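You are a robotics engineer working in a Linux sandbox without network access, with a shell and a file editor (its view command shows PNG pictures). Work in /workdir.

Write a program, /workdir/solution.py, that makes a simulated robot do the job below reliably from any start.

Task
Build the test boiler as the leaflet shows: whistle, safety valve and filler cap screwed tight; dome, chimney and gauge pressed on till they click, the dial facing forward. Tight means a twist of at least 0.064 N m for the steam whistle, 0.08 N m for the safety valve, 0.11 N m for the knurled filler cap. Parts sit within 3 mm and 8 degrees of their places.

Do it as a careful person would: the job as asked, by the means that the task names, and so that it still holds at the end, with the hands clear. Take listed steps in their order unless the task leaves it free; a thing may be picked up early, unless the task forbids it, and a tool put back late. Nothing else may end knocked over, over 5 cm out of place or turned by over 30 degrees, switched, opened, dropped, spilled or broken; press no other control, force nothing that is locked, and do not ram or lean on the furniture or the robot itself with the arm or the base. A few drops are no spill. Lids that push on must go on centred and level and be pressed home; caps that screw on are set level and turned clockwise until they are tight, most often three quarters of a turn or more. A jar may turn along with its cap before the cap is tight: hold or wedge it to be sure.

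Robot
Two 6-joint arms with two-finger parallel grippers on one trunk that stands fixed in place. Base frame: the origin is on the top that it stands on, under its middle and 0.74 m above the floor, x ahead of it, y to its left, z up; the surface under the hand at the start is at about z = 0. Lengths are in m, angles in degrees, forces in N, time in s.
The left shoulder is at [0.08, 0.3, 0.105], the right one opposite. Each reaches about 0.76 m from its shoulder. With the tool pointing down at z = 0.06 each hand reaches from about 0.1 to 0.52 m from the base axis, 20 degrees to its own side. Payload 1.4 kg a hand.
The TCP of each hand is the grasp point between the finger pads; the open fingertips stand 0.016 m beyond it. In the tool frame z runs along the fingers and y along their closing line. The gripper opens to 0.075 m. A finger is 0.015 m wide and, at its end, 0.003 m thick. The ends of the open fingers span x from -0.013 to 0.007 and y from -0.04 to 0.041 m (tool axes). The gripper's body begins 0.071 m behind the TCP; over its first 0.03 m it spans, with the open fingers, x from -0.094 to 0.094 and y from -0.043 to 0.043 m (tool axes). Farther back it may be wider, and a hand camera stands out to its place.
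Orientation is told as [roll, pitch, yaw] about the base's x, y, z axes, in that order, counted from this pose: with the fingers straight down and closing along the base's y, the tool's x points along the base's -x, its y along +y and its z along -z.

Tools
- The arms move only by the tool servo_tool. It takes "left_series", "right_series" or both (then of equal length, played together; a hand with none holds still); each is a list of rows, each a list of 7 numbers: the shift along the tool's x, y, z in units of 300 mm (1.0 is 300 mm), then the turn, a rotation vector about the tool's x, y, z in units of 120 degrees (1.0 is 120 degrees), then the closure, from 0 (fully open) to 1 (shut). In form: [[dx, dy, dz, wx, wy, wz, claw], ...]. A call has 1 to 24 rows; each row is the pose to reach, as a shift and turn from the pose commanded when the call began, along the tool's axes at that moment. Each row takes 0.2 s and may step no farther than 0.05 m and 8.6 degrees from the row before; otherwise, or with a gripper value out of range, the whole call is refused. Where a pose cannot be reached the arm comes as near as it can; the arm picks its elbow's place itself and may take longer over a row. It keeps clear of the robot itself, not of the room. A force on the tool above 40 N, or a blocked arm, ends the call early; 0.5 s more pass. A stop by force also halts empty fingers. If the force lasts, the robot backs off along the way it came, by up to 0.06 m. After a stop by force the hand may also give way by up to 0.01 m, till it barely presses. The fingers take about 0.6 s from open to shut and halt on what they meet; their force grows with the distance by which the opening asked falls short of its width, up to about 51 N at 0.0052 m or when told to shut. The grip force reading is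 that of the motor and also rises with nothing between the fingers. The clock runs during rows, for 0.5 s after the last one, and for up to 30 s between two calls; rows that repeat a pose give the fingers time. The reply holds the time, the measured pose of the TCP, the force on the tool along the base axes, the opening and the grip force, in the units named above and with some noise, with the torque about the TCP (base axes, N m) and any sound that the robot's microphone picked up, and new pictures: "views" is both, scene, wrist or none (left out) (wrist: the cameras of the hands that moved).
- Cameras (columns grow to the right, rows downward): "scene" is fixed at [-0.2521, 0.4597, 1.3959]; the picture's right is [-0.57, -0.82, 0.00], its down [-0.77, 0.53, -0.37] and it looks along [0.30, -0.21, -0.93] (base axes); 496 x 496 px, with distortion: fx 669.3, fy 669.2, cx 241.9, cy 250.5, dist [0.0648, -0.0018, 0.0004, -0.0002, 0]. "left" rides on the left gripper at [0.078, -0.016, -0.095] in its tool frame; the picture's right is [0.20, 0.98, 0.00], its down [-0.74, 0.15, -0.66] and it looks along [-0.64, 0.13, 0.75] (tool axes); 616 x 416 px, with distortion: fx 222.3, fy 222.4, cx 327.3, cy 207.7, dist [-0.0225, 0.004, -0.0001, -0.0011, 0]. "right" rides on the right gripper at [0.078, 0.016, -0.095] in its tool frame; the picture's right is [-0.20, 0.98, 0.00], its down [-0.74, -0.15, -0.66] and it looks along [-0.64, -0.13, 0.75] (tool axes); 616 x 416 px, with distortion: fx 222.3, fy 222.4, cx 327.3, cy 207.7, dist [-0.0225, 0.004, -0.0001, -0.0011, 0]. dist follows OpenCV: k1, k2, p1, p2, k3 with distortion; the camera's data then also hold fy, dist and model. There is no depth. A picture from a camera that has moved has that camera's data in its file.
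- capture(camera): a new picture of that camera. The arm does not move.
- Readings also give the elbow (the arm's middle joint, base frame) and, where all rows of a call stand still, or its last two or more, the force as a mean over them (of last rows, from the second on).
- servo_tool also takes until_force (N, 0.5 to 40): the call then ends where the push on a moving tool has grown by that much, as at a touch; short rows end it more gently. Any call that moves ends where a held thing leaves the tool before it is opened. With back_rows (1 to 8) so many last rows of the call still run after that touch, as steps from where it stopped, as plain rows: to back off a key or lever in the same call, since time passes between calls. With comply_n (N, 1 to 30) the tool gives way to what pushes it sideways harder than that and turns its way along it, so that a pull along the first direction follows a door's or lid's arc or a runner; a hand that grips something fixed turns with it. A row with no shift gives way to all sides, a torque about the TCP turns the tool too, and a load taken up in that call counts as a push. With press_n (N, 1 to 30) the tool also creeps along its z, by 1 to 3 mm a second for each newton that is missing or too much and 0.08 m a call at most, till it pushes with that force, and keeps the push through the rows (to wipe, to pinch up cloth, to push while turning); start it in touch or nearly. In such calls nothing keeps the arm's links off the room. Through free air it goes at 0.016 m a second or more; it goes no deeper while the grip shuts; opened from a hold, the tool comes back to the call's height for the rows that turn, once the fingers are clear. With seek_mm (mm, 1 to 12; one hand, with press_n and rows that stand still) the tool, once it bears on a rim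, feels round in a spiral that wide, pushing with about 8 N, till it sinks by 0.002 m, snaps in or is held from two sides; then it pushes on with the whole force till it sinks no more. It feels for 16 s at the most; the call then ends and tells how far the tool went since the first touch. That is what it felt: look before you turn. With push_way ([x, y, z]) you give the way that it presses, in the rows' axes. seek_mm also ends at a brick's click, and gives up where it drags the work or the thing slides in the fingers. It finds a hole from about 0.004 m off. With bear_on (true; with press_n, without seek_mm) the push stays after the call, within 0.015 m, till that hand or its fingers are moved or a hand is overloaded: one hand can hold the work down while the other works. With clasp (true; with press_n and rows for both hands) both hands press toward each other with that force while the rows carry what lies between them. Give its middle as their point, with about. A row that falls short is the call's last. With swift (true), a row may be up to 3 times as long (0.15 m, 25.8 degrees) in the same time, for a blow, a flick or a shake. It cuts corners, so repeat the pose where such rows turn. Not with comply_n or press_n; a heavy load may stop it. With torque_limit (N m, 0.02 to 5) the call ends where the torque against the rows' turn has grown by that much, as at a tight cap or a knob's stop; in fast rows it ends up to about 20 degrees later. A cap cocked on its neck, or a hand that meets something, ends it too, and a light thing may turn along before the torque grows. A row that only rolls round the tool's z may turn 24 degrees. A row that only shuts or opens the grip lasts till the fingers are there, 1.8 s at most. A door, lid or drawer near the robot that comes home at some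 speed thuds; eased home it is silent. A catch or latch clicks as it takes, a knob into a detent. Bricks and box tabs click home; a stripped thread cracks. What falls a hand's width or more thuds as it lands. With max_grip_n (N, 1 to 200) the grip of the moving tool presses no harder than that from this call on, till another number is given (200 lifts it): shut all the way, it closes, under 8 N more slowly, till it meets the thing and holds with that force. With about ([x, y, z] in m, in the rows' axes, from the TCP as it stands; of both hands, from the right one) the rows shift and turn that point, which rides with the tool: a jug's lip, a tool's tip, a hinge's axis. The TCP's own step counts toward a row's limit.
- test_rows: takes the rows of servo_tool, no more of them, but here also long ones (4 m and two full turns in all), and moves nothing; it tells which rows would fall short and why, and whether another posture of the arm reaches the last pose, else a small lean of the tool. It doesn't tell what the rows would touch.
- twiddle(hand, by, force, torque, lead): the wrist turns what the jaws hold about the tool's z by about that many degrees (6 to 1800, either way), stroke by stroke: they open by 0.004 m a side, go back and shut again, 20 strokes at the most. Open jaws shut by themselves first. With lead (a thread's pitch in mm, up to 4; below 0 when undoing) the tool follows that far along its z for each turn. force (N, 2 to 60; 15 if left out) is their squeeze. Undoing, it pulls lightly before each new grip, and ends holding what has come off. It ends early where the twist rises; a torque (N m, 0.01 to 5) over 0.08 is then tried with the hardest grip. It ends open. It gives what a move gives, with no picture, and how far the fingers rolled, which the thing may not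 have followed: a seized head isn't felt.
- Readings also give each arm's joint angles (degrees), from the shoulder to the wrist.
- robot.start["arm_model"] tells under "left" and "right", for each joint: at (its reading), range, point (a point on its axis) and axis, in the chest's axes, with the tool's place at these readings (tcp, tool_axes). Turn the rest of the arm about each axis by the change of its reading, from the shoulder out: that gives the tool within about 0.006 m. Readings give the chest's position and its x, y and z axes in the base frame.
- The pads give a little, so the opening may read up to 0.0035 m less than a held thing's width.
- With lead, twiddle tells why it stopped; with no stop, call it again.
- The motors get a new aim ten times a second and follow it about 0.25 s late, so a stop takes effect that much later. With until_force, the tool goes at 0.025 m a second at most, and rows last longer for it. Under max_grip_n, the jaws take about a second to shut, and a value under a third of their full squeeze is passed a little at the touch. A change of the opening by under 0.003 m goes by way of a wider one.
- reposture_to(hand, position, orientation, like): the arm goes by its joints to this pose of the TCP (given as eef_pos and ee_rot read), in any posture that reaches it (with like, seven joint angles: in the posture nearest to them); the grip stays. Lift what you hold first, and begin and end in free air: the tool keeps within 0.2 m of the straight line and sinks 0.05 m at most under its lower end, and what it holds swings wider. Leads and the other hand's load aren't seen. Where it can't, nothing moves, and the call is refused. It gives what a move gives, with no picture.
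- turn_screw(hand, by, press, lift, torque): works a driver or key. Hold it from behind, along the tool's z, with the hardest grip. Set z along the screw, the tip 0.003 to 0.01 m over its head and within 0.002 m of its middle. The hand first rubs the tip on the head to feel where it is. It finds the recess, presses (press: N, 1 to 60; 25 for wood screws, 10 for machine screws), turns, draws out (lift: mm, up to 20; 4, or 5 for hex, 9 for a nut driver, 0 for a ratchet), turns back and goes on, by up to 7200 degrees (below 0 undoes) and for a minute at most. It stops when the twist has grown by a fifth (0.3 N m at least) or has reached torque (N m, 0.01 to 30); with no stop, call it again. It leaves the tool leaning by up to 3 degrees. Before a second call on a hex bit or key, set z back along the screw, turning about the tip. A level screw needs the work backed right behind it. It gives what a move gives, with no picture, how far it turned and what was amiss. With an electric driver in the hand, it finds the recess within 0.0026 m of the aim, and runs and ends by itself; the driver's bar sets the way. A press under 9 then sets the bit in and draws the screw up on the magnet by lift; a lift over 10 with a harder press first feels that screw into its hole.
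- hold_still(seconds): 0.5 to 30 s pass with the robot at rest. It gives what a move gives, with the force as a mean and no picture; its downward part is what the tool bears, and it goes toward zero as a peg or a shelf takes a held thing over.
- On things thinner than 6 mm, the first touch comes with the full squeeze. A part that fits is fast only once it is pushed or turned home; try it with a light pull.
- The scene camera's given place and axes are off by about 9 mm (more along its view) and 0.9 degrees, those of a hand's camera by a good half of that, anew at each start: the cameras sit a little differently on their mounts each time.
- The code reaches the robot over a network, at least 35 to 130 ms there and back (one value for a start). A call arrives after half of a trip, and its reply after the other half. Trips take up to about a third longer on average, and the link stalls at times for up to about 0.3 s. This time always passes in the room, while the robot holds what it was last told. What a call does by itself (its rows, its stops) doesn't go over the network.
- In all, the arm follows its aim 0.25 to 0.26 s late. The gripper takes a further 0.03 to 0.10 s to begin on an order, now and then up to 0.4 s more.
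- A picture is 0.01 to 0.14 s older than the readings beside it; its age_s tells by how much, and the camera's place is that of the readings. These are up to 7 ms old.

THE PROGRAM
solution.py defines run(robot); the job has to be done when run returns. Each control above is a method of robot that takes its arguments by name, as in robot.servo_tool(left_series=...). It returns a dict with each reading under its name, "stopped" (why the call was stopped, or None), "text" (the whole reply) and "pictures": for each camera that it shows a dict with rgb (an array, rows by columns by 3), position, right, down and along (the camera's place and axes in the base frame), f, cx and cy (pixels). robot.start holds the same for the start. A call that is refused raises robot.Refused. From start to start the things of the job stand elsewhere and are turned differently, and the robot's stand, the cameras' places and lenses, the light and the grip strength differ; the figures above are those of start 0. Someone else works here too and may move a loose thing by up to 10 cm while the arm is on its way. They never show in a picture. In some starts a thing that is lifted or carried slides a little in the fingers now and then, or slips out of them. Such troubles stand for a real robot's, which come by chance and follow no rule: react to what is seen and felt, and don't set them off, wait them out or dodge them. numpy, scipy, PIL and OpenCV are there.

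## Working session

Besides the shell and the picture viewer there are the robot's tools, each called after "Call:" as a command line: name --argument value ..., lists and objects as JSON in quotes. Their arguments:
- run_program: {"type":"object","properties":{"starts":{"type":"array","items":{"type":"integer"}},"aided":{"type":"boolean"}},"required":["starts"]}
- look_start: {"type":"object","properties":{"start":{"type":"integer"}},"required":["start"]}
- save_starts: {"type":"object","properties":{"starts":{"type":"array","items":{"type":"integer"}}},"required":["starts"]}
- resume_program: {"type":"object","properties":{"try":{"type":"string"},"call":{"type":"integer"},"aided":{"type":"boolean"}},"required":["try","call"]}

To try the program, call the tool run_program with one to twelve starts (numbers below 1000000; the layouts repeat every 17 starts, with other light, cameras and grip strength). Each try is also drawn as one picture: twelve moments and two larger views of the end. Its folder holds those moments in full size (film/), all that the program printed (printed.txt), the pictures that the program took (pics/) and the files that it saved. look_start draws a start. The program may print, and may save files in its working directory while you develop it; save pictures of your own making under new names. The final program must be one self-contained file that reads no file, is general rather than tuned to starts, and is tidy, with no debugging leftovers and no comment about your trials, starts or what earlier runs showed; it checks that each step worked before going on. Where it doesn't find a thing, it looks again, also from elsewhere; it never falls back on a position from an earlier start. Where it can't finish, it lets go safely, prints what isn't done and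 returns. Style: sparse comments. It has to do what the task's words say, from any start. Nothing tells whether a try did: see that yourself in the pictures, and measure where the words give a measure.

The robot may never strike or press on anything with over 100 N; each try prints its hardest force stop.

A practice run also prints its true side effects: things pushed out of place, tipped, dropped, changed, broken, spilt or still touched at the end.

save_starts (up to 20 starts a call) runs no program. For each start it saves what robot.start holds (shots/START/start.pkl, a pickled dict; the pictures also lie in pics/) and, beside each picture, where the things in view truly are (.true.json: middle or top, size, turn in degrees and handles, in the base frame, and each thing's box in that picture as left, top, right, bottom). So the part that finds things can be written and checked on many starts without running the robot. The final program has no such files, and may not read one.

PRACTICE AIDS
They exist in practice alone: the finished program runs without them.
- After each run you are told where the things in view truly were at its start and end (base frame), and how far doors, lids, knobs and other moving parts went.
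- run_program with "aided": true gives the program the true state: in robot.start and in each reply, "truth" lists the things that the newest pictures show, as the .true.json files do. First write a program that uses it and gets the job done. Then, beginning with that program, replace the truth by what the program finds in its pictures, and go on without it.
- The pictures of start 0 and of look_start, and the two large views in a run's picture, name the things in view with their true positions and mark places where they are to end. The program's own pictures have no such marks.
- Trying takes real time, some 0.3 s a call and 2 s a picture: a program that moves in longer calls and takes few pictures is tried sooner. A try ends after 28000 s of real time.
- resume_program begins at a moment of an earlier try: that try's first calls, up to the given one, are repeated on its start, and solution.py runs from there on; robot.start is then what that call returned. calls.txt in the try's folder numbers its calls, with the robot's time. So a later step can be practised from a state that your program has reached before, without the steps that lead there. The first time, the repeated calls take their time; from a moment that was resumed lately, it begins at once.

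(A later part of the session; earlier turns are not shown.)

View /workdir/runs/002_start5/pics/000_scene.png

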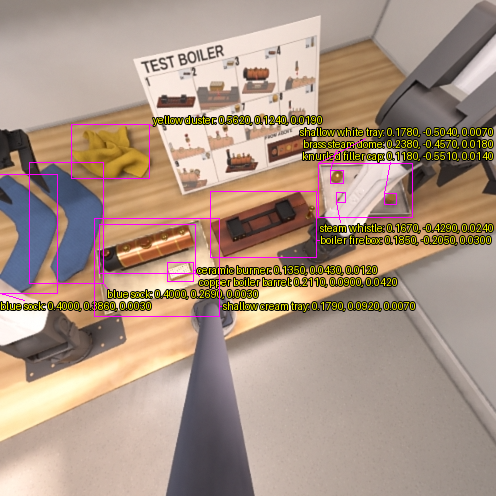

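```bash
cd /workdir; cat > tools_tab.py <<'E'
import json,pickle,sys,os
for i in map(int,sys.argv[1:]):
    if not os.path.exists(f'shots/{i}/start.pkl'): continue
    T={}
    for c in ['scene','left','right']:
        for t in json.load(open(f'shots/{i}/pics/000_{c}.true.json'))['things']: T[t['name']]=t
    d=pickle.load(open(f'shots/{i}/start.pkl','rb'))
    s='%d L%.2f R%.2f cam%s f%d '%(i,d['left_eef_pos'][0],d['right_eef_pos'][0],d['pictures']['scene']['position'].round(2),d['pictures']['scene']['f'])
    for n in ['boiler firebox','boiler leaflet','copper boiler barrel','shallow white tray']:
        if n in T: s+='%s %.3f %.3f %d|'%(n.split()[-1][:5],*T[n]['centre'][:2],T[n]['yaw'])
    print(s, 'head' if 'head pan, tilt' in d else '')
E
python3 tools_tab.py $(seq 17 33); python3 -c "
import json,pickle
d=pickle.load(open('shots/5/start.pkl','rb')); print(d.keys()); print({a:b for a,b in d['pictures']['scene'].items() if a!='rgb'})
for t in json.load(open('shots/5/pics/000_scene.true.json'))['things']: print(t)
"
```

```text
17 L0.31 R0.40 cam[-0.28  0.41  1.4 ] f669 fireb 0.185 0.195 -90|leafl 0.427 0.205 -90|barre 0.207 0.495 -90|tray 0.174 -0.090 -95| 
18 L0.31 R0.40 cam[-0.1   0.16  1.11] f467 fireb 0.185 0.195 -90|leafl 0.452 0.172 -80|barre 0.207 0.495 -90|tray 0.175 -0.105 -90| 
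19 L0.31 R0.40 cam[-0.32 -0.42  0.8 ] f551 fireb 0.185 0.195 -90|leafl 0.438 0.175 -98|barre 0.207 0.495 -90|tray 0.173 -0.118 -100| 
20 L0.31 R0.40 cam[-0.13  0.43  1.06] f489 fireb 0.185 0.195 -90|leafl 0.405 0.199 -88|barre 0.207 0.495 -90|tray 0.175 -0.105 -90| 
21 L0.31 R0.40 cam[-0.63 -0.39  1.09] f669 fireb 0.185 0.195 -90|leafl 0.414 0.161 -99|barre 0.207 0.495 -90|tray 0.175 -0.105 -90| 
22 L0.40 R0.07 cam[-0.1  -0.03  0.61] f188 fireb 0.185 -0.205 -90|barre 0.211 0.090 -92|tray 0.178 -0.504 -112| head
23 L0.31 R0.40 cam[-0.28 -0.11  1.4 ] f669 fireb 0.185 0.195 -90|leafl 0.452 0.176 -93|barre 0.207 0.495 -90|tray 0.175 -0.105 -90| 
24 L0.40 R0.07 cam[-0.1  -0.02  0.61] f243 fireb 0.185 -0.205 -90|barre 0.197 0.089 -94|tray 0.175 -0.505 -90| head
25 L0.31 R0.40 cam[-0.39 -0.43  0.73] f521 fireb 0.185 0.195 -90|leafl 0.450 0.193 -104|barre 0.207 0.495 -90|tray 0.175 -0.112 -91| 
26 L0.31 R0.40 cam[-0.5  -0.45  1.15] f669 fireb 0.185 0.195 -90|leafl 0.413 0.177 -99|barre 0.207 0.495 -90|tray 0.175 -0.114 -88| 
27 L0.40 R0.07 cam[-0.    0.79  1.08] f669 fireb 0.185 -0.205 -90|barre 0.207 0.095 -90|tray 0.176 -0.531 -96| 
28 L0.40 R0.07 cam[-0.08 -0.03  0.63] f186 fireb 0.185 -0.205 -90|barre 0.207 0.095 -90|tray 0.177 -0.510 -115| head
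29 L0.40 R0.07 cam[-0.09 -0.03  0.62] f190 fireb 0.185 -0.205 -90|barre 0.207 0.095 -90|tray 0.176 -0.520 -102| head
30 L0.31 R0.40 cam[-0.1   0.35  1.09] f456 fireb 0.185 0.195 -90|leafl 0.433 0.188 -93|barre 0.207 0.495 -90|tray 0.175 -0.105 -90| 
31 L0.31 R0.40 cam[-0.12  0.04  1.1 ] f425 fireb 0.185 0.195 -90|leafl 0.441 0.172 -82|barre 0.207 0.495 -90|tray 0.173 -0.129 -91| 
33 L0.31 R0.40 cam[-0.45 -0.4   0.7 ] f534 fireb 0.185 0.195 -90|leafl 0.429 0.171 -98|barre 0.207 0.495 -90|tray 0.177 -0.082 -101| 
dict_keys(['stopped', 'text', 'time_s', 'left_eef_pos', 'left_ee_rot', 'left_wrist_force', 'left_moment', 'left_finger_gap', 'left_grip_force', 'left_joint angles', 'left_elbow', 'right_eef_pos', 'right_ee_rot', 'right_wrist_force', 'right_moment', 'right_finger_gap', 'right_grip_force', 'right_joint angles', 'right_elbow', 'chest position', 'chest axes', 'head pan, tilt', 'pictures', 'arm_model'])
{'position': array([-0.1036, -0.0232,  0.6076]), 'right': array([-0.3806, -0.9247,  0.    ]), 'down': array([-0.8604,  0.3541, -0.3665]), 'along': array([ 0.3389, -0.1395, -0.9304]), 'f': 250.4, 'cx': 241.9, 'cy': 250.5, 'fy': 250.4, 'dist': array([ 0.0648, -0.0018,  0.0004, -0.0002,  0.    ]), 'model': 'radial', 'age_s': 0.039}
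{'name': 'ceramic burner', 'centre': [0.135, 0.043, 0.012], 'size': [0.054, 0.03, 0.016], 'yaw': -92.0, 'tilt': 0, 'foot_top_z': [0.004, 0.02], 'box': [167, 262, 193, 281]}
{'name': 'copper boiler barrel', 'centre': [0.211, 0.09, 0.042], 'size': [0.21, 0.057, 0.076], 'yaw': -92.0, 'tilt': 0, 'foot_top_z': [0.004, 0.08], 'box': [99, 224, 195, 273]}
{'name': 'steam whistle', 'centre': [0.167, -0.429, 0.024], 'size': [0.014, 0.016, 0.039], 'yaw': -112.0, 'tilt': 0, 'foot_top_z': [0.004, 0.043], 'box': [336, 192, 345, 202]}
{'name': 'safety valve', 'centre': [0.142, -0.49, 0.02], 'size': [0.016, 0.018, 0.032], 'yaw': -112.0, 'tilt': 0, 'foot_top_z': [0.004, 0.036]}
{'name': 'knurled filler cap', 'centre': [0.118, -0.551, 0.014], 'size': [0.022, 0.022, 0.019], 'yaw': -112.0, 'tilt': 0, 'foot_top_z': [0.004, 0.023], 'box': [384, 193, 396, 204]}
{'name': 'brass steam dome', 'centre': [0.238, -0.457, 0.018], 'size': [0.03, 0.03, 0.028], 'yaw': -112.0, 'tilt': 0, 'foot_top_z': [0.004, 0.032], 'box': [330, 170, 343, 183]}
{'name': 'black chimney', 'centre': [0.213, -0.518, 0.04], 'size': [0.028, 0.028, 0.072], 'yaw': -112.0, 'tilt': 0, 'foot_top_z': [0.004, 0.076]}
{'name': 'pressure gauge', 'centre': [0.188, -0.58, 0.027], 'size': [0.032, 0.018, 0.045], 'yaw': -112.0, 'tilt': 0, 'foot_top_z': [0.004, 0.049]}
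{'name': 'blue sock', 'centre': [0.4, 0.269, 0.003], 'corners': [[0.223, 0.317, 0.006], [0.233, 0.26, 0.005], [0.594, 0.284, 0.003], [0.557, 0.35, 0.006]], 'top_z': 0.01, 'own_corners': [[0.219, 0.313, 0.006], [0.394, 0.185, 0.002], [0.594, 0.284, 0.003], [0.557, 0.35, 0.006]], 'lies_open': 1.0, 'neck': [0.372, 0.281, 0.002], 'box': [29, 162, 103, 283]}
{'name': 'blue sock', 'centre': [0.4, 0.386, 0.003], 'corners': [[0.222, 0.434, 0.006], [0.233, 0.377, 0.005], [0.594, 0.401, 0.003], [0.557, 0.467, 0.006]], 'top_z': 0.01, 'own_corners': [[0.219, 0.43, 0.006], [0.394, 0.302, 0.002], [0.594, 0.401, 0.003], [0.557, 0.467, 0.006]], 'lies_open': 1.0, 'neck': [0.372, 0.398, 0.002], 'box': [-9, 174, 57, 293]}
{'name': 'shallow white tray', 'centre': [0.178, -0.504, 0.007], 'size': [0.22, 0.17, 0.013], 'yaw': -112.0, 'tilt': 0, 'foot_top_z': [0.0, 0.013], 'box': [318, 163, 412, 217]}
{'name': 'yellow duster', 'centre': [0.562, 0.124, 0.019], 'corners': [[0.485, 0.149, 0.007], [0.496, 0.028, 0.013], [0.647, 0.06, 0.019], [0.603, 0.225, 0.015]], 'top_z': 0.056, 'own_corners': [[0.654, 0.187, 0.015], [0.647, 0.08, 0.003], [0.454, 0.065, 0.005], [0.603, 0.225, 0.015]], 'lies_open': 0.3, 'box': [71, 124, 149, 178]}
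{'name': 'shallow cream tray', 'centre': [0.179, 0.092, 0.007], 'size': [0.27, 0.17, 0.013], 'yaw': -92.0, 'tilt': 0, 'foot_top_z': [0.0, 0.013], 'box': [94, 218, 219, 316]}
{'name': 'boiler firebox', 'centre': [0.185, -0.205, 0.03], 'size': [0.27, 0.104, 0.06], 'yaw': -90.0, 'tilt': 0, 'foot_top_z': [0.0, 0.06], 'box': [210, 191, 316, 257]}
```

```bash
mkdir -p /workdir/dev; cd /workdir/dev; cat > base0.py <<'E'
import numpy as np, cv2, pickle, json
from scipy.spatial.transform import Rotation as Rot
R0=np.diag([-1.,1.,-1.])
def rpy(r,p,y): return Rot.from_euler('xyz',[r,p,y],degrees=True).as_matrix()@R0
def to_rpy(R): return Rot.from_matrix(R@R0).as_euler('xyz',degrees=True)
def rv(v): return Rot.from_rotvec(v).as_matrix()
def logR(R): return Rot.from_matrix(R).as_rotvec()
class Kin:
    def __init__(s,start,hand):
        m=start['arm_model'][hand]
        s.idx=[i for i in range(7) if np.linalg.norm(m['axis'][i])>.5]
        s.at=np.radians(np.array(m['at'])[s.idx]); s.rng=np.radians(np.array(m['range'])[s.idx])
        c=np.array(start['chest position'])
        s.pt=np.array(m['point'])[s.idx]+c; s.ax=np.array(m['axis'])[s.idx]; s.ax/=np.linalg.norm(s.ax,axis=1)[:,None]
        s.tcp=np.array(m['tcp'])+c; s.R=np.array(m['tool_axes']).T
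    def fk(s,q,jac=False):
        R=np.eye(3); t=np.zeros(3); P=[];A=[]
        for i in range(6):
            P.append(R@s.pt[i]+t); A.append(R@s.ax[i])
            Ri=cv2.Rodrigues(s.ax[i]*(q[i]-s.at[i]))[0]
            t=R@(s.pt[i]-Ri@s.pt[i])+t; R=R@Ri
        p=R@s.tcp+t; R=R@s.R
        if jac:
            A=np.array(A); return p,R,np.vstack([np.cross(A,p-np.array(P)).T,A.T])
        return p,R
    def ik(s,p,R,q0=None,margin=0.):
        if q0 is None:
            q0=np.radians([0,10,100,70,90,0.]); d=p-s.pt[0]; q0[0]=np.arctan2(d[1],d[0])*s.ax[0][2]
        q=np.array(q0,float); lo=s.rng[:,0]+np.radians(margin); hi=s.rng[:,1]-np.radians(margin)
        W=np.array([1,1,1,.2,.2,.2])
        for it in range(60):
            pp,RR,J=s.fk(q,True); e=np.r_[p-pp,cv2.Rodrigues(R@RR.T)[0].ravel()]*W
            if np.abs(e).max()<2e-5: break
            J=J*W[:,None]
            dq=np.linalg.solve(J.T@J+1e-4*np.eye(6),J.T@e)
            act=((q>=hi)&(dq>0))|((q<=lo)&(dq<0))
            if act.any():
                J=J*(~act); dq=np.linalg.solve(J.T@J+1e-4*np.eye(6),J.T@e)
            q=np.clip(q+dq*min(1,.4/max(np.abs(dq).max(),1e-9)),lo,hi)
        return q,np.linalg.norm(e)
class Arm:
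    def __init__(s,robot,hand):
        s.robot=robot; s.h=hand; s.kin=Kin(robot.start,hand); s.claw=0.; s.take(robot.start); s.cp=s.p.copy(); s.cR=s.R.copy()
    def take(s,r):
        s.r=r; s.p=np.array(r[s.h+'_eef_pos']); s.R=rpy(*r[s.h+'_ee_rot']); s.gap=r[s.h+'_finger_gap']
        s.q=np.radians(np.array(r[s.h+'_joint angles'])[s.kin.idx]); s.F=np.array(r[s.h+'_wrist_force']); s.M=np.array(r[s.h+'_moment'])
    def rows(s,poses,**kw):
        rows=[list(map(float,np.r_[s.cR.T@(p-s.cp)/.3,np.degrees(logR(s.cR.T@R))/120,c])) for p,R,c in poses]
        r=s.robot.servo_tool(**{s.h+'_series':rows},**kw); s.take(r); s.cp,s.cR,s.claw=poses[-1]
        return r
    def go(s,p=None,R=None,claw=None,step=.03,rstep=7,hold=0,**kw):
        p=s.cp if p is None else np.array(p,float); R=s.cR if R is None else R; claw=s.claw if claw is None else claw
        w=logR(s.cR.T@R); n=int(max(1,np.ceil(np.linalg.norm(p-s.cp)/step),np.ceil(np.degrees(np.linalg.norm(w))/rstep)))
        poses=[(s.cp+(p-s.cp)*k/n,s.cR@rv(w*k/n),claw) for k in range(1,n+1)]+[(p,R,claw)]*hold
        while len(poses)>24: s.rows(poses[:24]); poses=poses[24:]
        return s.rows(poses,**kw)
    def show(s,tag=''):
        print(tag,'t%.1f'%s.r['time_s'],'p',s.p.round(4),'err mm',((s.p-s.cp)*1e3).round(1),'rerr',np.degrees(logR(s.R@s.cR.T)).round(1),'q',np.degrees(s.q).round(1),'F',s.F,'M',s.M,'gap',s.gap,s.r['stopped'])
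E
cd ..; python3 - <<'E'
import sys; sys.path.insert(0,'dev')
from base0 import *
d=pickle.load(open('shots/0/start.pkl','rb'))
k=Kin(d,'left')
for z in [0.02,0.06,0.1,0.13,0.15,0.17,0.19]:
  for yaw in [0,-90,90,45,-45]:
    s=''
    for y in np.arange(-.25,.56,.02):
        q,e=k.ik(np.array([.185,y,z]),rpy(0,0,yaw)); s+='#' if e<1e-3 else '.'
    print(z,'%4d'%yaw,s)
print(np.arange(-.25,.56,.1))
E
```

```text
0.02    0 ....#####################################
0.02  -90 .....#############################.......
0.02   90 ......................###################
0.02   45 ..#######################################
0.02  -45 .....####################################
0.06    0 .....####################################
0.06  -90 ......############################.......
0.06   90 ......................###################
0.06   45 ...######################################
0.06  -45 ......###################################
0.1    0 .......##################################
0.1  -90 ........##########################.......
0.1   90 ......................###################
0.1   45 .....####################################
0.1  -45 ........#################################
0.13    0 ........#################################
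0.13  -90 ..........########################.......
0.13   90 ......................###################
0.13   45 .......##################################
0.13  -45 ..........###############################
0.15    0 ..........###############################
0.15  -90 ............###############..............
0.15   90 .............................############
0.15   45 ........#################################
0.15  -45 ...........##############################
0.17    0 .............###########........#########
0.17  -90 ..............#########..................
0.17   90 .................................########
0.17   45 ...........##########...........#########
0.17  -45 ..............##########...........######
0.19    0 .........................................
0.19  -90 .........................................
0.19   90 .........................................
0.19   45 .........................................
0.19  -45 .........................................
[-0.25 -0.15 -0.05  0.05  0.15  0.25  0.35  0.45  0.55]
```

```bash
cd /workdir; cat > dev/e1.py <<'E'
def run(robot):
    L=Arm(robot,'left'); Rr=Arm(robot,'right')
    r=L.go([.27,.29,.17]); print(r['text']); L.show('up')
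    L.go([.33,.29,.22],rpy(0,-40,0)); L.show()
    for x,z,ys in [(.385,.23,[.32,.205,.09]),(.335,.14,[.09,.205,.32])]:
        for y in ys:
            r=L.go([x,y+.016,z],rpy(0,-42,0),views='wrist'); L.show('leaf')
    print(r['text'])
    L.go([.27,.3,.17],rpy(0,0,0)); L.show()
    L.go([.24,.2,.13],rpy(0,0,0),views='wrist'); L.show()
    L.go([.24,.2,.15],rpy(0,15,0),views='wrist'); L.show()
    L.go([.25,.5,.15],rpy(0,0,0),views='wrist'); L.show()
    L.go([.20,.48,.13],rpy(0,0,0),views='wrist'); L.show()
    Rr.go([.24,-.1,.15],rpy(0,0,0),views='wrist'); Rr.show()
    Rr.go([.18,-.09,.11],rpy(0,0,0),views='both'); Rr.show()
E
cat dev/base0.py dev/e1.py > solution.py
```

```text
(no output)
```

Call:
run_program --starts '[0]' --aided true

```text
start 0: the program ran to its end; ended at 23 s after 15 calls; force stops 0; side effects: none; picture: runs/004_start0/film.png
truly, at the start (base frame, m): ceramic burner middle [0.133, 0.445, 0.012], turned -90.0 degrees; copper boiler barrel middle [0.207, 0.495, 0.042], turned -90.0 degrees; steam whistle middle [0.141, -0.021, 0.024], turned -95.0 degrees; safety valve middle [0.136, -0.087, 0.02], turned -95.0 degrees; knurled filler cap middle [0.131, -0.153, 0.014], turned -95.0 degrees; brass steam dome middle [0.217, -0.027, 0.018], turned -95.0 degrees; black chimney middle [0.211, -0.093, 0.04], turned -95.0 degrees; pressure gauge middle [0.206, -0.159, 0.027], turned -95.0 degrees; boiler leaflet middle [0.427, 0.205, 0.133], turned -90.0 degrees; boiler firebox middle [0.185, 0.195, 0.03], turned -90.0 degrees; shallow cream tray middle [0.175, 0.495, 0.007], turned -90.0 degrees; shallow white tray middle [0.174, -0.09, 0.007], turned -95.0 degrees; yellow duster middle [0.562, 0.524, 0.019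], its own corners [[0.654, 0.587, 0.015], [0.647, 0.48, 0.003], [0.454, 0.465, 0.005], [0.603, 0.625, 0.015]], 30% lying open; blue sock middle [0.4, 0.669, 0.003], its own corners (two of the hem, then the upper outer ends) [[0.219, 0.713, 0.006], [0.394, 0.585, 0.002], [0.594, 0.684, 0.003], [0.557, 0.75, 0.006]], the middle of its top edge [0.372, 0.681, 0.002], 100% lying open
truly, at the end (base frame, m): ceramic burner middle [0.133, 0.445, 0.012], turned -90.0 degrees; copper boiler barrel middle [0.207, 0.495, 0.042], turned -90.0 degrees; steam whistle middle [0.141, -0.021, 0.024], turned -95.0 degrees; safety valve middle [0.136, -0.087, 0.02], turned -95.0 degrees; knurled filler cap middle [0.131, -0.153, 0.014], turned -95.0 degrees; brass steam dome middle [0.217, -0.027, 0.018], turned -95.0 degrees; black chimney middle [0.211, -0.093, 0.04], turned -95.0 degrees; pressure gauge middle [0.206, -0.159, 0.027], turned -95.0 degrees; shallow white tray middle [0.174, -0.09, 0.007], turned -95.0 degrees; shallow cream tray middle [0.175, 0.495, 0.007], turned -90.0 degrees; boiler firebox middle [0.185, 0.195, 0.03], turned -90.0 degrees; blue sock middle [0.4, 0.669, 0.003], its own corners (two of the hem, then the upper outer ends) [[0.219, 0.713, 0.006], [0.394, 0.585, 0.002], [0.594, 0.684, 0.003], [0.557, 0.75, 0.006]], the middle of its top edge [0.372, 0.681, 0.002], 100% lying open; boiler leaflet middle [0.427, 0.205, 0.133], turned -90.0 degrees; yellow duster middle [0.562, 0.524, 0.019], its own corners [[0.654, 0.587, 0.015], [0.647, 0.48, 0.003], [0.454, 0.465, 0.005], [0.603, 0.625, 0.015]], 30% lying open; blue sock middle [0.4, 0.786, 0.003], its own corners (two of the hem, then the upper outer ends) [[0.219, 0.83, 0.006], [0.394, 0.702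, 0.002], [0.594, 0.801, 0.003], [0.557, 0.867, 0.006]], the middle of its top edge [0.372, 0.798, 0.002], 100% lying open
af t8.3 p [0.3311 0.1094 0.1319] err mm [-3.9  3.4 -8.1] rerr [ 2.   2.9 -1.1] q [ 44.2  -6.4 113.4  43.2 116.7  35.1] F [ 2.1 -1.7  1.2] M [ 0.03  0.05 -0.06] gap 0.0751 None
leaf t9.7 p [0.3352 0.2228 0.1419] err mm [0.2 1.8 1.9] rerr [0.4 0.3 2.3] q [ 22.4 -23.4 125.9  38.7 106.4  18.7] F [ 1.  -2.   1.2] M [0.   0.01 0.03] gap 0.0751 None
leaf t11.0 p [0.333  0.3376 0.1404] err mm [-2.   1.6  0.4] rerr [0.1 0.8 2.7] q [ -9.8 -27.3 128.6  37.7  85.4  -5.4] F [ 1.8 -0.9  1.2] M [-0.03  0.07  0.06] gap 0.0751 None
time_s: 11.0
left_eef_pos: [0.333, 0.3376, 0.1404]
left_ee_rot: [0.1, -41.2, 2.6]
left_wrist_force: [1.8, -0.9, 1.2]
left_moment: [-0.03, 0.07, 0.06]
left_finger_gap: 0.0751
left_grip_force: 0.0
left_joint angles: [-9.8, -27.3, 0.0, 128.6, 37.7, 85.4, -5.4]
left_elbow: [-0.0399, 0.2828, 0.3393]
right_eef_pos: [0.4007, -0.2925, 0.1225]
right_ee_rot: [1.1, 0.1, -0.5]
right_wrist_force: [-0.3, 0.4, -0.9]
right_moment: [-0.01, 0.02, 0.02]
right_finger_gap: 0.0751
right_grip_force: 0.1
right_joint angles: [0.6, 25.5, 0.0, 73.8, 80.7, 88.9, 1.1]
right_elbow: [0.1958, -0.3011, 0.345]
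left joints allow a turn about the tool's z of: [110.0, -130.0]
chest position: [0.0002, -0.0, 0.1051]
chest axes: [[1.0, 0.0, 0.0], [0.0, 1.0, 0.0], [0.0, 0.0, 1.0]]
 t12.8 p [0.2747 0.299  0.1667] err mm [ 4.7 -1.  -3.3] rerr [-0.9 -2.1 -0.9] q [-0.2 -4.1 98.7 83.3 89.1 -1.1] F [-1.8  1.1 -1.7] M [-0.03 -0.06 -0.04] gap 0.0751 None
 t14.2 p [0.2378 0.2021 0.1312] err mm [-2.2  2.1  1.2] rerr [-0.2  1.7 -1.6] q [ 23.5  -5.  108.3  78.2  89.2  21.9] F [ 2.7 -1.2  2. ] M [ 0.    0.03 -0.06] gap 0.0751 None
 t15.4 p [0.2404 0.2    0.1408] err mm [ 0.4  0.  -9.2] rerr [ 0.8 -4.5  0. ] q [ 21.9   3.1 100.6  86.3  86.8  21.8] F [-3.   0.3 -1.3] M [ 0.07 -0.09  0.02] gap 0.0751 None
 t18.2 p [0.2415 0.4948 0.1449] err mm [-8.5 -5.2 -5.1] rerr [ 0.  -1.5  1.5] q [-41.5   4.8  94.8  79.1  89.  -40. ] F [-2.3 -2.4 -2.6] M [-0.02  0.03  0.03] gap 0.0751 None
 t19.1 p [0.1986 0.4782 0.1253] err mm [-1.4 -1.8 -4.7] rerr [-0.8 -1.2  0.9] q [-45.4  -3.9 108.1  75.4  88.6 -44.5] F [1.3 0.6 1.2] M [-0.03  0.01 -0.01] gap 0.0751 None
 t21.5 p [ 0.2429 -0.0963  0.1433] err mm [ 2.9  3.7 -6.7] rerr [0.7 0.9 1.8] q [41.5  7.6 92.4 80.2 88.9 39.7] F [ 2.3  1.2 -0.3] M [0.05 0.   0.07] gap 0.0751 None
 t22.7 p [ 0.176  -0.0953  0.1093] err mm [-4.  -5.3 -0.7] rerr [-1.6  2.4  1.2] q [5.150e+01 1.000e-01 1.085e+02 7.410e+01 8.920e+01 5.030e+01] F [2.2 2.1 0.2] M [0.   0.08 0.03] gap 0.0751 None
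```

```bash
cd /workdir; ls runs/004_start0 runs/004_start0/pics | head -70 | tr '\n' ' '; cat runs/004_start0/calls.txt | cut -c1-150 | head -5; python3 -c "
import cv2, numpy as np,glob
f=sorted(glob.glob('runs/004_start0/pics/*left.png'))
print(f)
ims=[cv2.rotate(cv2.imread(x),cv2.ROTATE_180) for x in f[1:7]]
cv2.imwrite('v/a.png',np.vstack([np.hstack(ims[:3]),np.hstack(ims[3:][::-1])]))
"
```

```text
runs/004_start0: calls.txt film film.png pics printed.txt solution.py  runs/004_start0/pics: 000_left.json 000_left.png 000_right.json 000_right.png 000_scene.json 000_scene.png 003_left.json 003_left.png 004_left.json 004_left.png 006_left.json 006_left.png 007_left.json 007_left.png 008_left.json 008_left.png 009_left.json 009_left.png 012_left.json 012_left.png 013_left.json 013_left.png 014_left.json 014_left.png 016_left.json 016_left.png 017_right.json 017_right.png 018_right.json 018_right.png 018_scene.json 018_scene.png 1 1.2 s servo_tool
2 3.0 s servo_tool
3 4.1 s servo_tool
4 5.5 s servo_tool
5 6.9 s servo_tool
['runs/004_start0/pics/000_left.png', 'runs/004_start0/pics/003_left.png', 'runs/004_start0/pics/004_left.png', 'runs/004_start0/pics/006_left.png', 'runs/004_start0/pics/007_left.png', 'runs/004_start0/pics/008_left.png', 'runs/004_start0/pics/009_left.png', 'runs/004_start0/pics/012_left.png', 'runs/004_start0/pics/013_left.png', 'runs/004_start0/pics/014_left.png', 'runs/004_start0/pics/016_left.png']
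```

View /workdir/v/a.png

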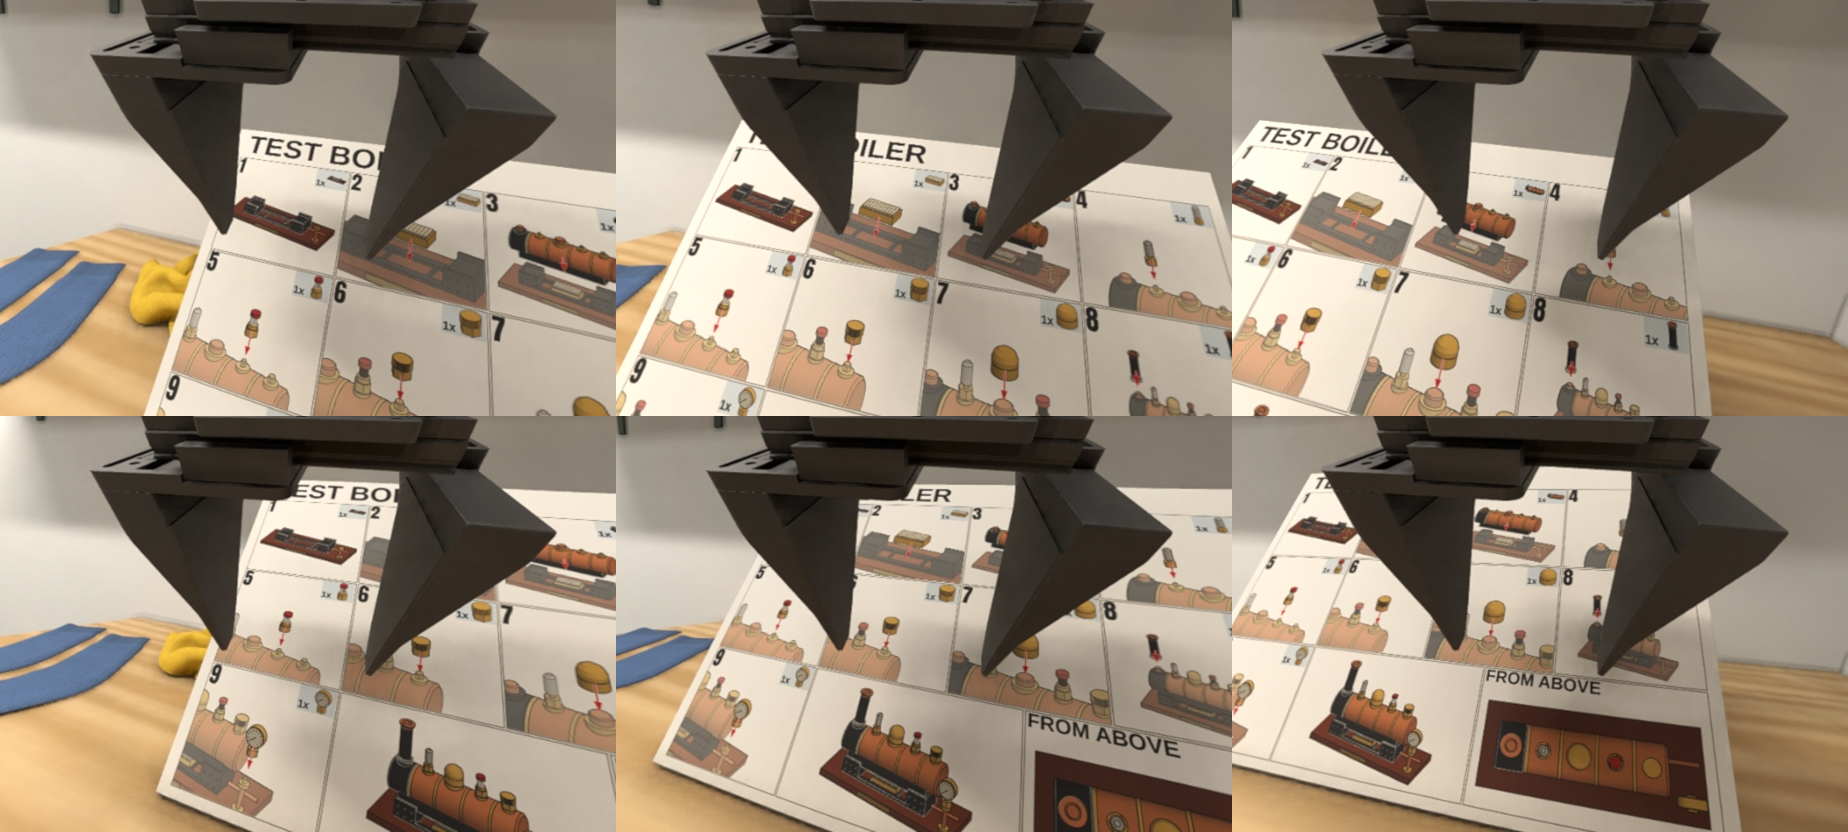

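```bash
cd /workdir; python3 -c "
import cv2, numpy as np,glob
f=['012_left','013_left','014_left','016_left','017_right','018_right']
ims=[cv2.imread('runs/004_start0/pics/'+x+'.png') for x in f]
cv2.imwrite('v/a.png',np.vstack([np.hstack(ims[:3]),np.hstack(ims[3:])]))
a=cv2.rotate(cv2.imread('runs/004_start0/pics/008_left.png'),cv2.ROTATE_180)[270:416,30:450]
b=cv2.rotate(cv2.imread('runs/004_start0/pics/007_left.png'),cv2.ROTATE_180)[240:416,60:480]
cv2.imwrite('v/b.png',cv2.resize(np.vstack([a,b]),None,fx=3.5,fy=3.5,interpolation=cv2.INTER_CUBIC))
"
```

```text
(no output)
```

View /workdir/v/a.png

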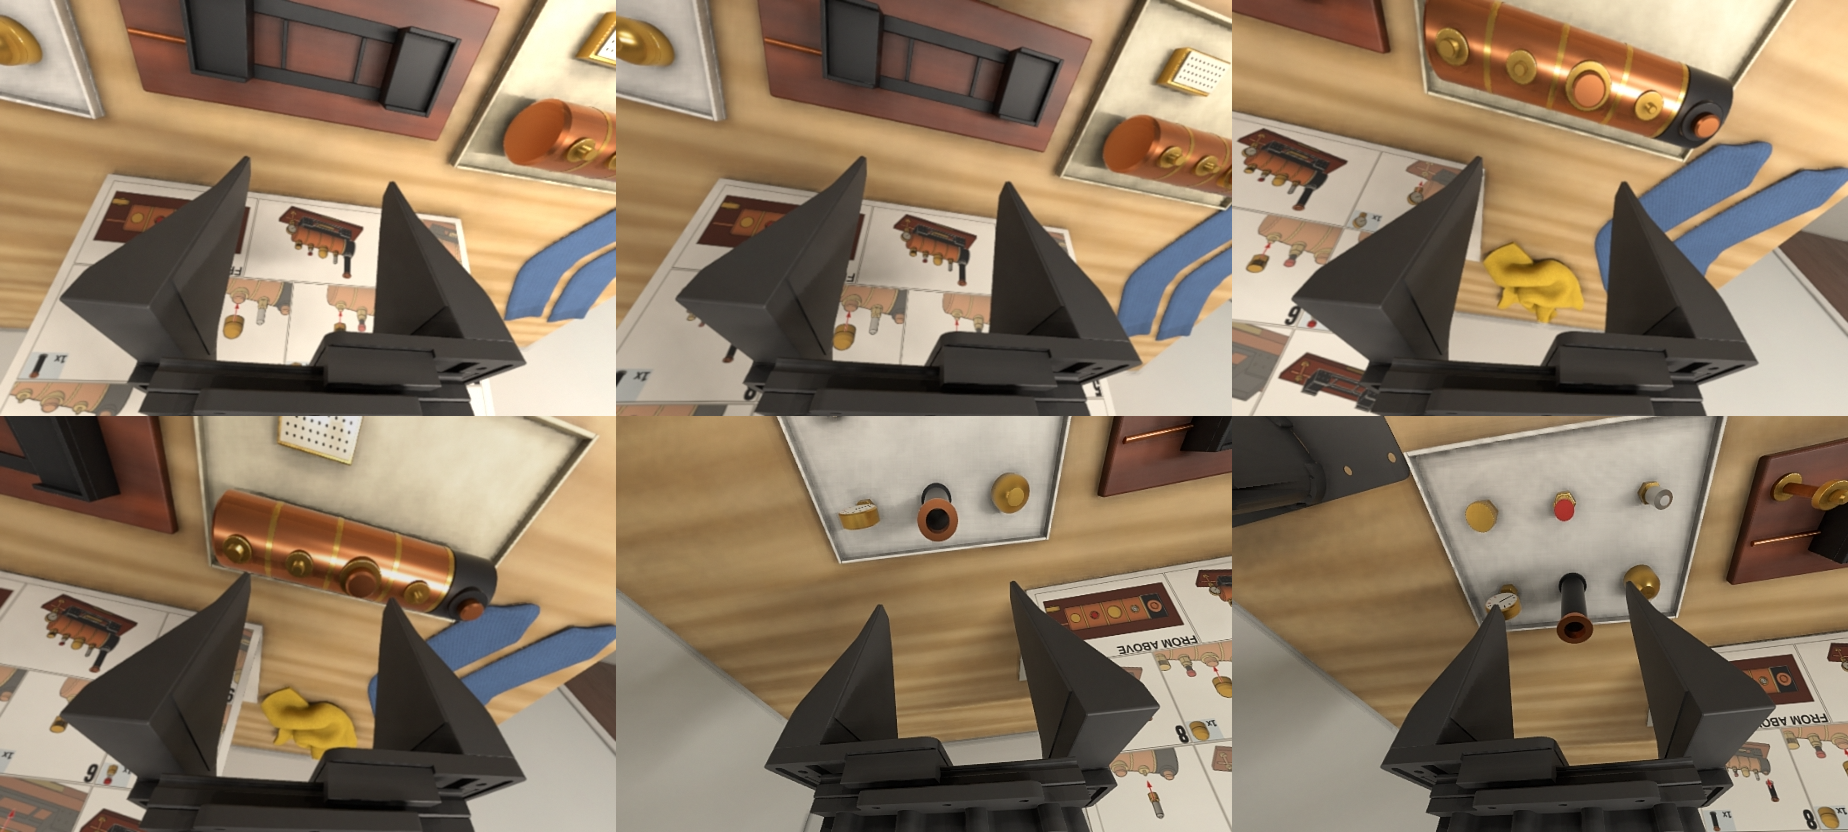

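View /workdir/v/b.png

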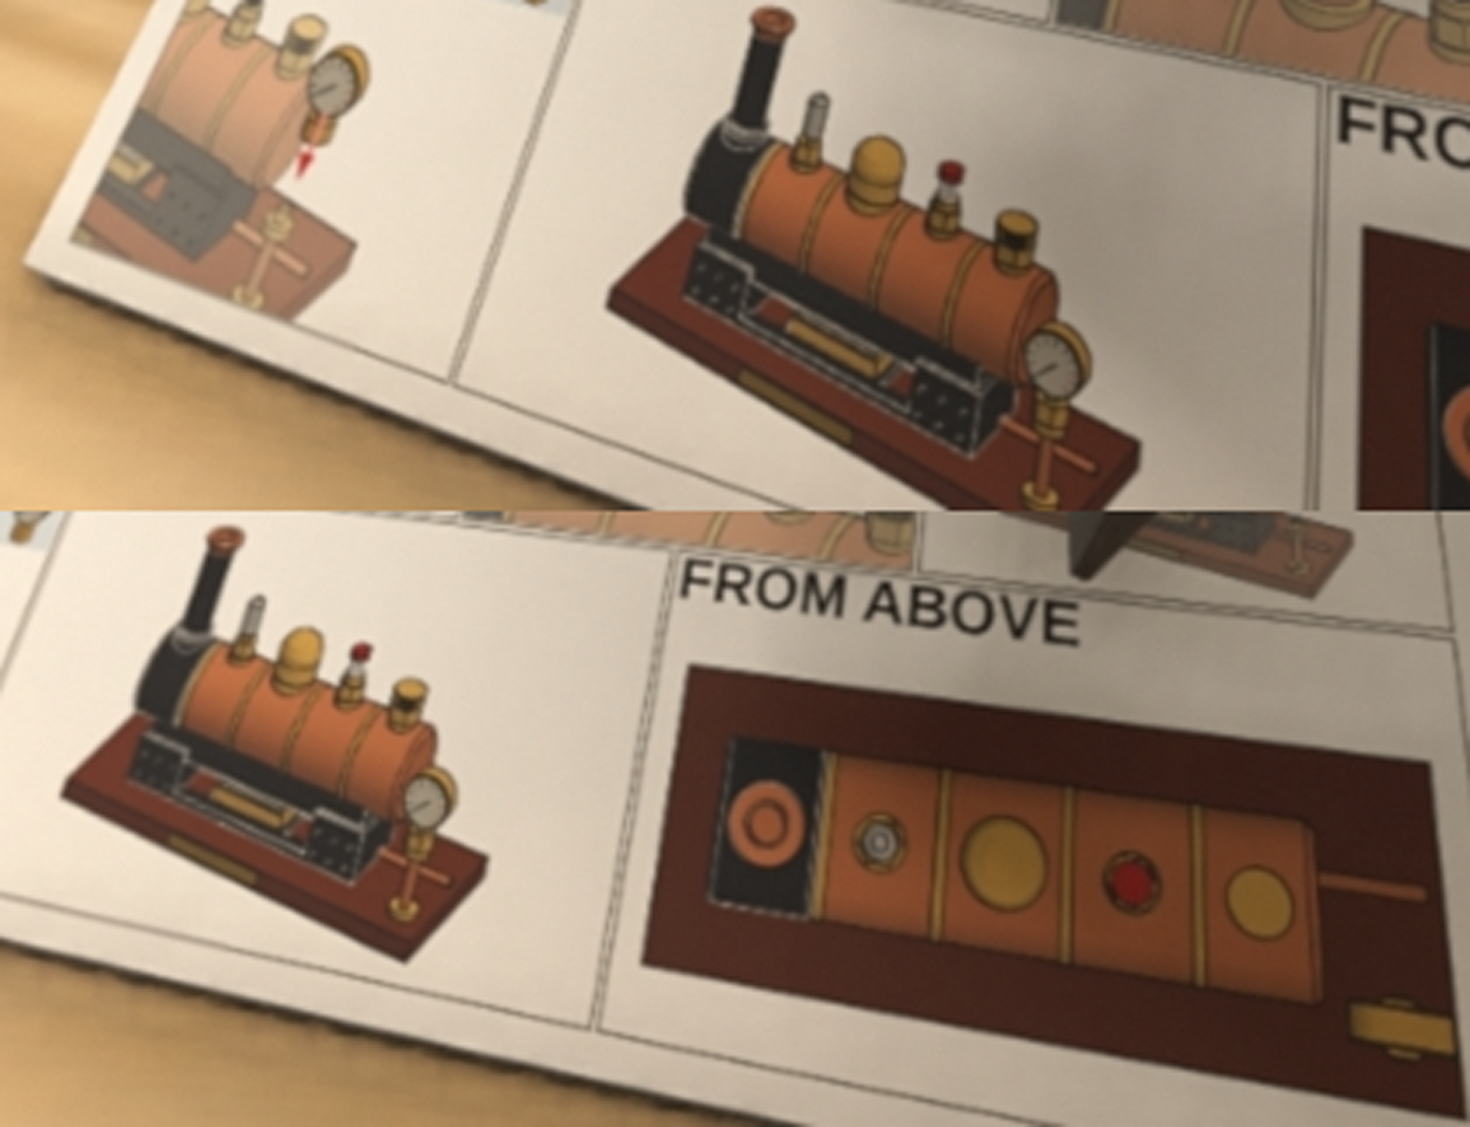

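```bash
cd /workdir
cat >> dev/base0.py <<'E'
def cam_in_tool(start,h):
    c=start['pictures'][h]; p=np.array(start[h+'_eef_pos']); R=rpy(*start[h+'_ee_rot'])
    return R.T@(c['position']-p), R.T@np.array([c['right'],c['down'],c['along']]).T
def view(start,h,tgt,d,r,p,y,px=(327,85)):
    t,Rc=cam_in_tool(start,h); R=rpy(r,p,y); ray=np.array([(px[0]-327)/222,(px[1]-208)/222,1]); ray/=np.linalg.norm(ray)
    return np.array(tgt)-d*R@Rc@ray-R@t,R
E
cat > dev/e2.py <<'E'
VIEWS=[('left',[.185,.195,.02],.2,0,0,0),('left',[.185,.25,.03],.14,0,-10,0),('left',[.185,.14,.03],.15,0,-10,0),
('left',[.185,.19,.02],.17,0,-20,-60),('left',[.17,.1,.03],.15,0,-25,-70),('left',[.185,.23,.02],.15,0,-15,-100),('left',[.185,.19,.02],.18,0,25,0),
('left',[.185,.25,.03],.15,0,-20,60),
('left',[.207,.495,.07],.17,0,0,0),('left',[.207,.55,.07],.12,0,-20,0),('left',[.207,.45,.07],.12,0,-20,0),('left',[.207,.52,.05],.15,0,-35,10),('left',[.207,.47,.06],.15,0,-30,70),('left',[.133,.445,.01],.13,0,0,40),
('right',[.175,-.09,.02],.19,0,0,0),('right',[.14,-.09,.02],.14,0,-15,20),('right',[.213,-.09,.03],.15,0,-25,10),('right',[.175,-.09,.02],.15,0,-20,80),
('right',[.155,.08,.04],.13,0,-30,60),('right',[.17,.1,.04],.16,0,-35,90),('right',[.17,.17,.03],.17,0,-40,50)]
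def run(robot):
    A={h:Arm(robot,h) for h in('left','right')}
    log=[]
    A['left'].go([.27,.29,.16])
    last=None
    for h,t,d,r,p,y in VIEWS:
        a=A[h]; P,R=view(robot.start,h,t,d,r,p,y)
        a.go([a.cp[0],a.cp[1],max(a.cp[2],.15)])
        a.go([P[0],P[1],max(P[2],.15)],R)
        a.go(P,R,hold=1,views='wrist'); log.append((h,a.cp,a.cR,a.r))
    for h in A:
        A[h].go([A[h].cp[0],A[h].cp[1],.17]); A[h].go(claw=1,hold=4,views='wrist'); log.append((h,A[h].cp,A[h].cR,A[h].r))
    pickle.dump(log,open('log.pkl','wb'))
E
python3 - <<'E'
import sys; sys.path.insert(0,'dev')
from base0 import *
exec(open('dev/e2.py').read())
d=pickle.load(open('shots/0/start.pkl','rb'))
for h,t,dd,r,p,y in VIEWS:
    P,R=view(d,h,t,dd,r,p,y); q,e=Kin(d,h).ik(P,R); print(h,P.round(3),(P+R@cam_in_tool(d,h)[0]).round(3),np.degrees(q).round(),round(e,4))
E
```

```text
left [0.222 0.203 0.121] [0.144 0.186 0.216] [ 25. -10. 114.  75.  90.  25.] 0.0
left [0.226 0.261 0.08 ] [0.133 0.244 0.16 ] [ 12. -22. 132.  61.  92.  12.] 0.0
left [0.222 0.15  0.09 ] [0.129 0.134 0.169] [ 40. -11. 121.  62.  96.  40.] 0.0
left [0.201 0.181 0.102] [0.134 0.264 0.164] [ 38. -28. 131.  59.  83. -20.] 0.0
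left [0.187 0.084 0.097] [0.133 0.182 0.15 ] [ 58. -18. 127.  47.  85. -11.] 0.0
left [0.19  0.197 0.083] [0.19  0.298 0.154] [ 38. -26. 133.  66.  77. -61.] 0.0
left [0.257 0.199 0.077] [0.226 0.182 0.195] [ 18.  20. 101.  83.  82.  17.] 0.0
left [0.189 0.278 0.095] [0.151 0.178 0.157] [ 16. -35. 134.  76. 109.  75.] 0.0
left [0.25  0.504 0.142] [0.172 0.488 0.236] [-41.   8.  92.  80.  90. -41.] 0.0
left [0.249 0.562 0.11 ] [0.144 0.545 0.172] [-56.   6. 101.  62.  73. -55.] 0.0
left [0.249 0.462 0.11 ] [0.144 0.445 0.172] [-43. -12. 118.  59.  77. -41.] 0.0
left [0.214 0.532 0.12 ] [0.101 0.495 0.153] [-67. -13. 119.  52.  61. -51.] 0.0
left [0.202 0.487 0.129] [0.179 0.374 0.172] [-49. -26. 126.  52. 100.  19.] 0.0
left [0.165 0.486 0.043] [0.116 0.424 0.137] [-57.  -0. 124.  56.  90. -17.] 0.0
right [ 0.213 -0.098  0.111] [ 0.136 -0.082  0.206] [ 46.   2. 105.  72.  90.  46.] 0.0
right [ 0.177 -0.087  0.073] [ 0.079 -0.106  0.145] [ 61.  -9. 123.  54. 100.  40.] 0.0
right [ 0.235 -0.096  0.096] [ 0.123 -0.099  0.15 ] [ 54. -10. 121.  51. 107.  41.] 0.0
right [ 0.189 -0.066  0.084] [ 0.155 -0.167  0.147] [ 60.  -9. 122.  48.  83. -19.] 0.0
right [0.178 0.099 0.093] [0.107 0.008 0.137] [75. 15. 97. 39. 98. 13.] 0.0
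right [0.179 0.101 0.116] [ 0.163 -0.017  0.149] [ 71.  11.  99.  37.  79. -16.] 0.0
right [0.168 0.155 0.112] [0.079 0.072 0.135] [ 81.  20.  90.  35. 110.  25.] 0.0
```

```bash
cd /workdir; sed -i "s/\[.133,.445,.01\],.13,0,0,40/[.133,.445,.01],.13,0,0,-20/; s/\[.175,-.09,.02\],.15,0,-20,80/[.175,-.09,.02],.17,0,-20,80/" dev/e2.py; sed -i "s/\[.133,.445,.01\],.13,0,0,-20/[.125,.445,.01],.15,0,-10,-75/" dev/e2.py; python3 - <<'E'
import sys; sys.path.insert(0,'dev')
from base0 import *
exec(open('dev/e2.py').read())
d=pickle.load(open('shots/0/start.pkl','rb'))
h,t,dd,r,p,y=VIEWS[13]
P,R=view(d,h,t,dd,r,p,y); q,e=Kin(d,h).ik(P,R); print(h,P.round(3),(P+R@cam_in_tool(d,h)[0]).round(3),np.degrees(q).round(),round(e,4))
E
sed -i "s/\[.125,.445,.01\],.15,0,-10,-75/[.125,.445,.01],.18,0,-10,-75/" dev/e2.py
cat dev/base0.py dev/e2.py > solution.py
```

```text
left [0.145 0.412 0.07 ] [0.104 0.497 0.149] [ -44.  -31.  138.   77.   83. -118.] 0.008
```

Call:
run_program --starts '[0]'

```text
start 0: the program ran to its end; ended at 92 s after 68 calls; force stops 0; side effects: none; picture: runs/005_start0/film.png
truly, at the start (base frame, m): ceramic burner middle [0.133, 0.445, 0.012], turned -90.0 degrees; copper boiler barrel middle [0.207, 0.495, 0.042], turned -90.0 degrees; steam whistle middle [0.141, -0.021, 0.024], turned -95.0 degrees; safety valve middle [0.136, -0.087, 0.02], turned -95.0 degrees; knurled filler cap middle [0.131, -0.153, 0.014], turned -95.0 degrees; brass steam dome middle [0.217, -0.027, 0.018], turned -95.0 degrees; black chimney middle [0.211, -0.093, 0.04], turned -95.0 degrees; pressure gauge middle [0.206, -0.159, 0.027], turned -95.0 degrees; boiler leaflet middle [0.427, 0.205, 0.133], turned -90.0 degrees; boiler firebox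 middle [0.185, 0.195, 0.03], turned -90.0 degrees; shallow cream tray middle [0.175, 0.495, 0.007], turned -90.0 degrees; shallow white tray middle [0.174, -0.09, 0.007], turned -95.0 degrees; yellow duster middle [0.562, 0.524, 0.019], its own corners [[0.654, 0.587, 0.015], [0.647, 0.48, 0.003], [0.454, 0.465, 0.005], [0.603, 0.625, 0.015]], 30% lying open; blue sock middle [0.4, 0.669, 0.003], its own corners (two of the hem, then the upper outer ends) [[0.219, 0.713, 0.006], [0.394, 0.585, 0.002], [0.594, 0.684, 0.003], [0.557, 0.75, 0.006]], the middle of its top edge [0.372, 0.681, 0.002], 100% lying open
truly, at the end (base frame, m): ceramic burner middle [0.133, 0.445, 0.012], turned -90.0 degrees; copper boiler barrel middle [0.207, 0.495, 0.042], turned -90.0 degrees; steam whistle middle [0.141, -0.021, 0.024], turned -95.0 degrees; safety valve middle [0.136, -0.087, 0.02], turned -95.0 degrees; knurled filler cap middle [0.131, -0.153, 0.014], turned -95.0 degrees; brass steam dome middle [0.217, -0.027, 0.018], turned -95.0 degrees; black chimney middle [0.211, -0.093, 0.04], turned -95.0 degrees; boiler firebox middle [0.185, 0.195, 0.03], turned -90.0 degrees; shallow cream tray middle [0.175, 0.495, 0.007], turned -90.0 degrees; boiler leaflet middle [0.481, 0.207, 0.133], turned -104.0 degrees; yellow duster middle [0.562, 0.524, 0.019], its own corners [[0.654, 0.587, 0.015], [0.647, 0.48, 0.003], [0.454, 0.465, 0.005], [0.601, 0.626, 0.017]], 31% lying open; blue sock middle [0.4, 0.669, 0.003], its own corners (two of the hem, then the upper outer ends) [[0.219, 0.713, 0.006], [0.394, 0.585, 0.002], [0.594, 0.684, 0.003], [0.557, 0.75, 0.006]], the middle of its top edge [0.372, 0.681, 0.002], 100% lying open; shallow white tray middle [0.174,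 -0.09, 0.007], turned -95.0 degrees; blue sock middle [0.4, 0.786, 0.003], its own corners (two of the hem, then the upper outer ends) [[0.219, 0.83, 0.006], [0.394, 0.702, 0.002], [0.594, 0.801, 0.003], [0.557, 0.867, 0.006]], the middle of its top edge [0.372, 0.798, 0.002], 100% lying open
```

```bash
cd /workdir; cat > dev/mont.py <<'E'
import cv2,numpy as np
def mont(ims,cols,out,scale=1,labels=None):
    ims=[cv2.resize(i,None,fx=scale,fy=scale,interpolation=cv2.INTER_CUBIC if scale>1 else cv2.INTER_AREA) if scale!=1 else i.copy() for i in ims]
    H=max(i.shape[0] for i in ims); W=max(i.shape[1] for i in ims); rows=-(-len(ims)//cols)
    M=np.zeros((H*rows,W*cols,3),np.uint8)
    for k,i in enumerate(ims):
        y,x=k//cols*H,k%cols*W; M[y:y+i.shape[0],x:x+i.shape[1]]=i
        cv2.putText(M,str(labels[k] if labels else k),(x+3,y+14),0,.5,(255,255,0),1)
    cv2.imwrite(out,M)
E
python3 - <<'E'
import sys; sys.path.insert(0,'dev')
from mont import *; import pickle
log=pickle.load(open('runs/005_start0/log.pkl','rb'))
ims=[l[3]['pictures'][l[0]]['rgb'][:230,:,::-1] for l in log]
mont(ims[:14],3,'v/a.png'); mont(ims[14:],3,'v/b.png',labels=list(range(14,23)))
E
```

```text
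(no output)
```

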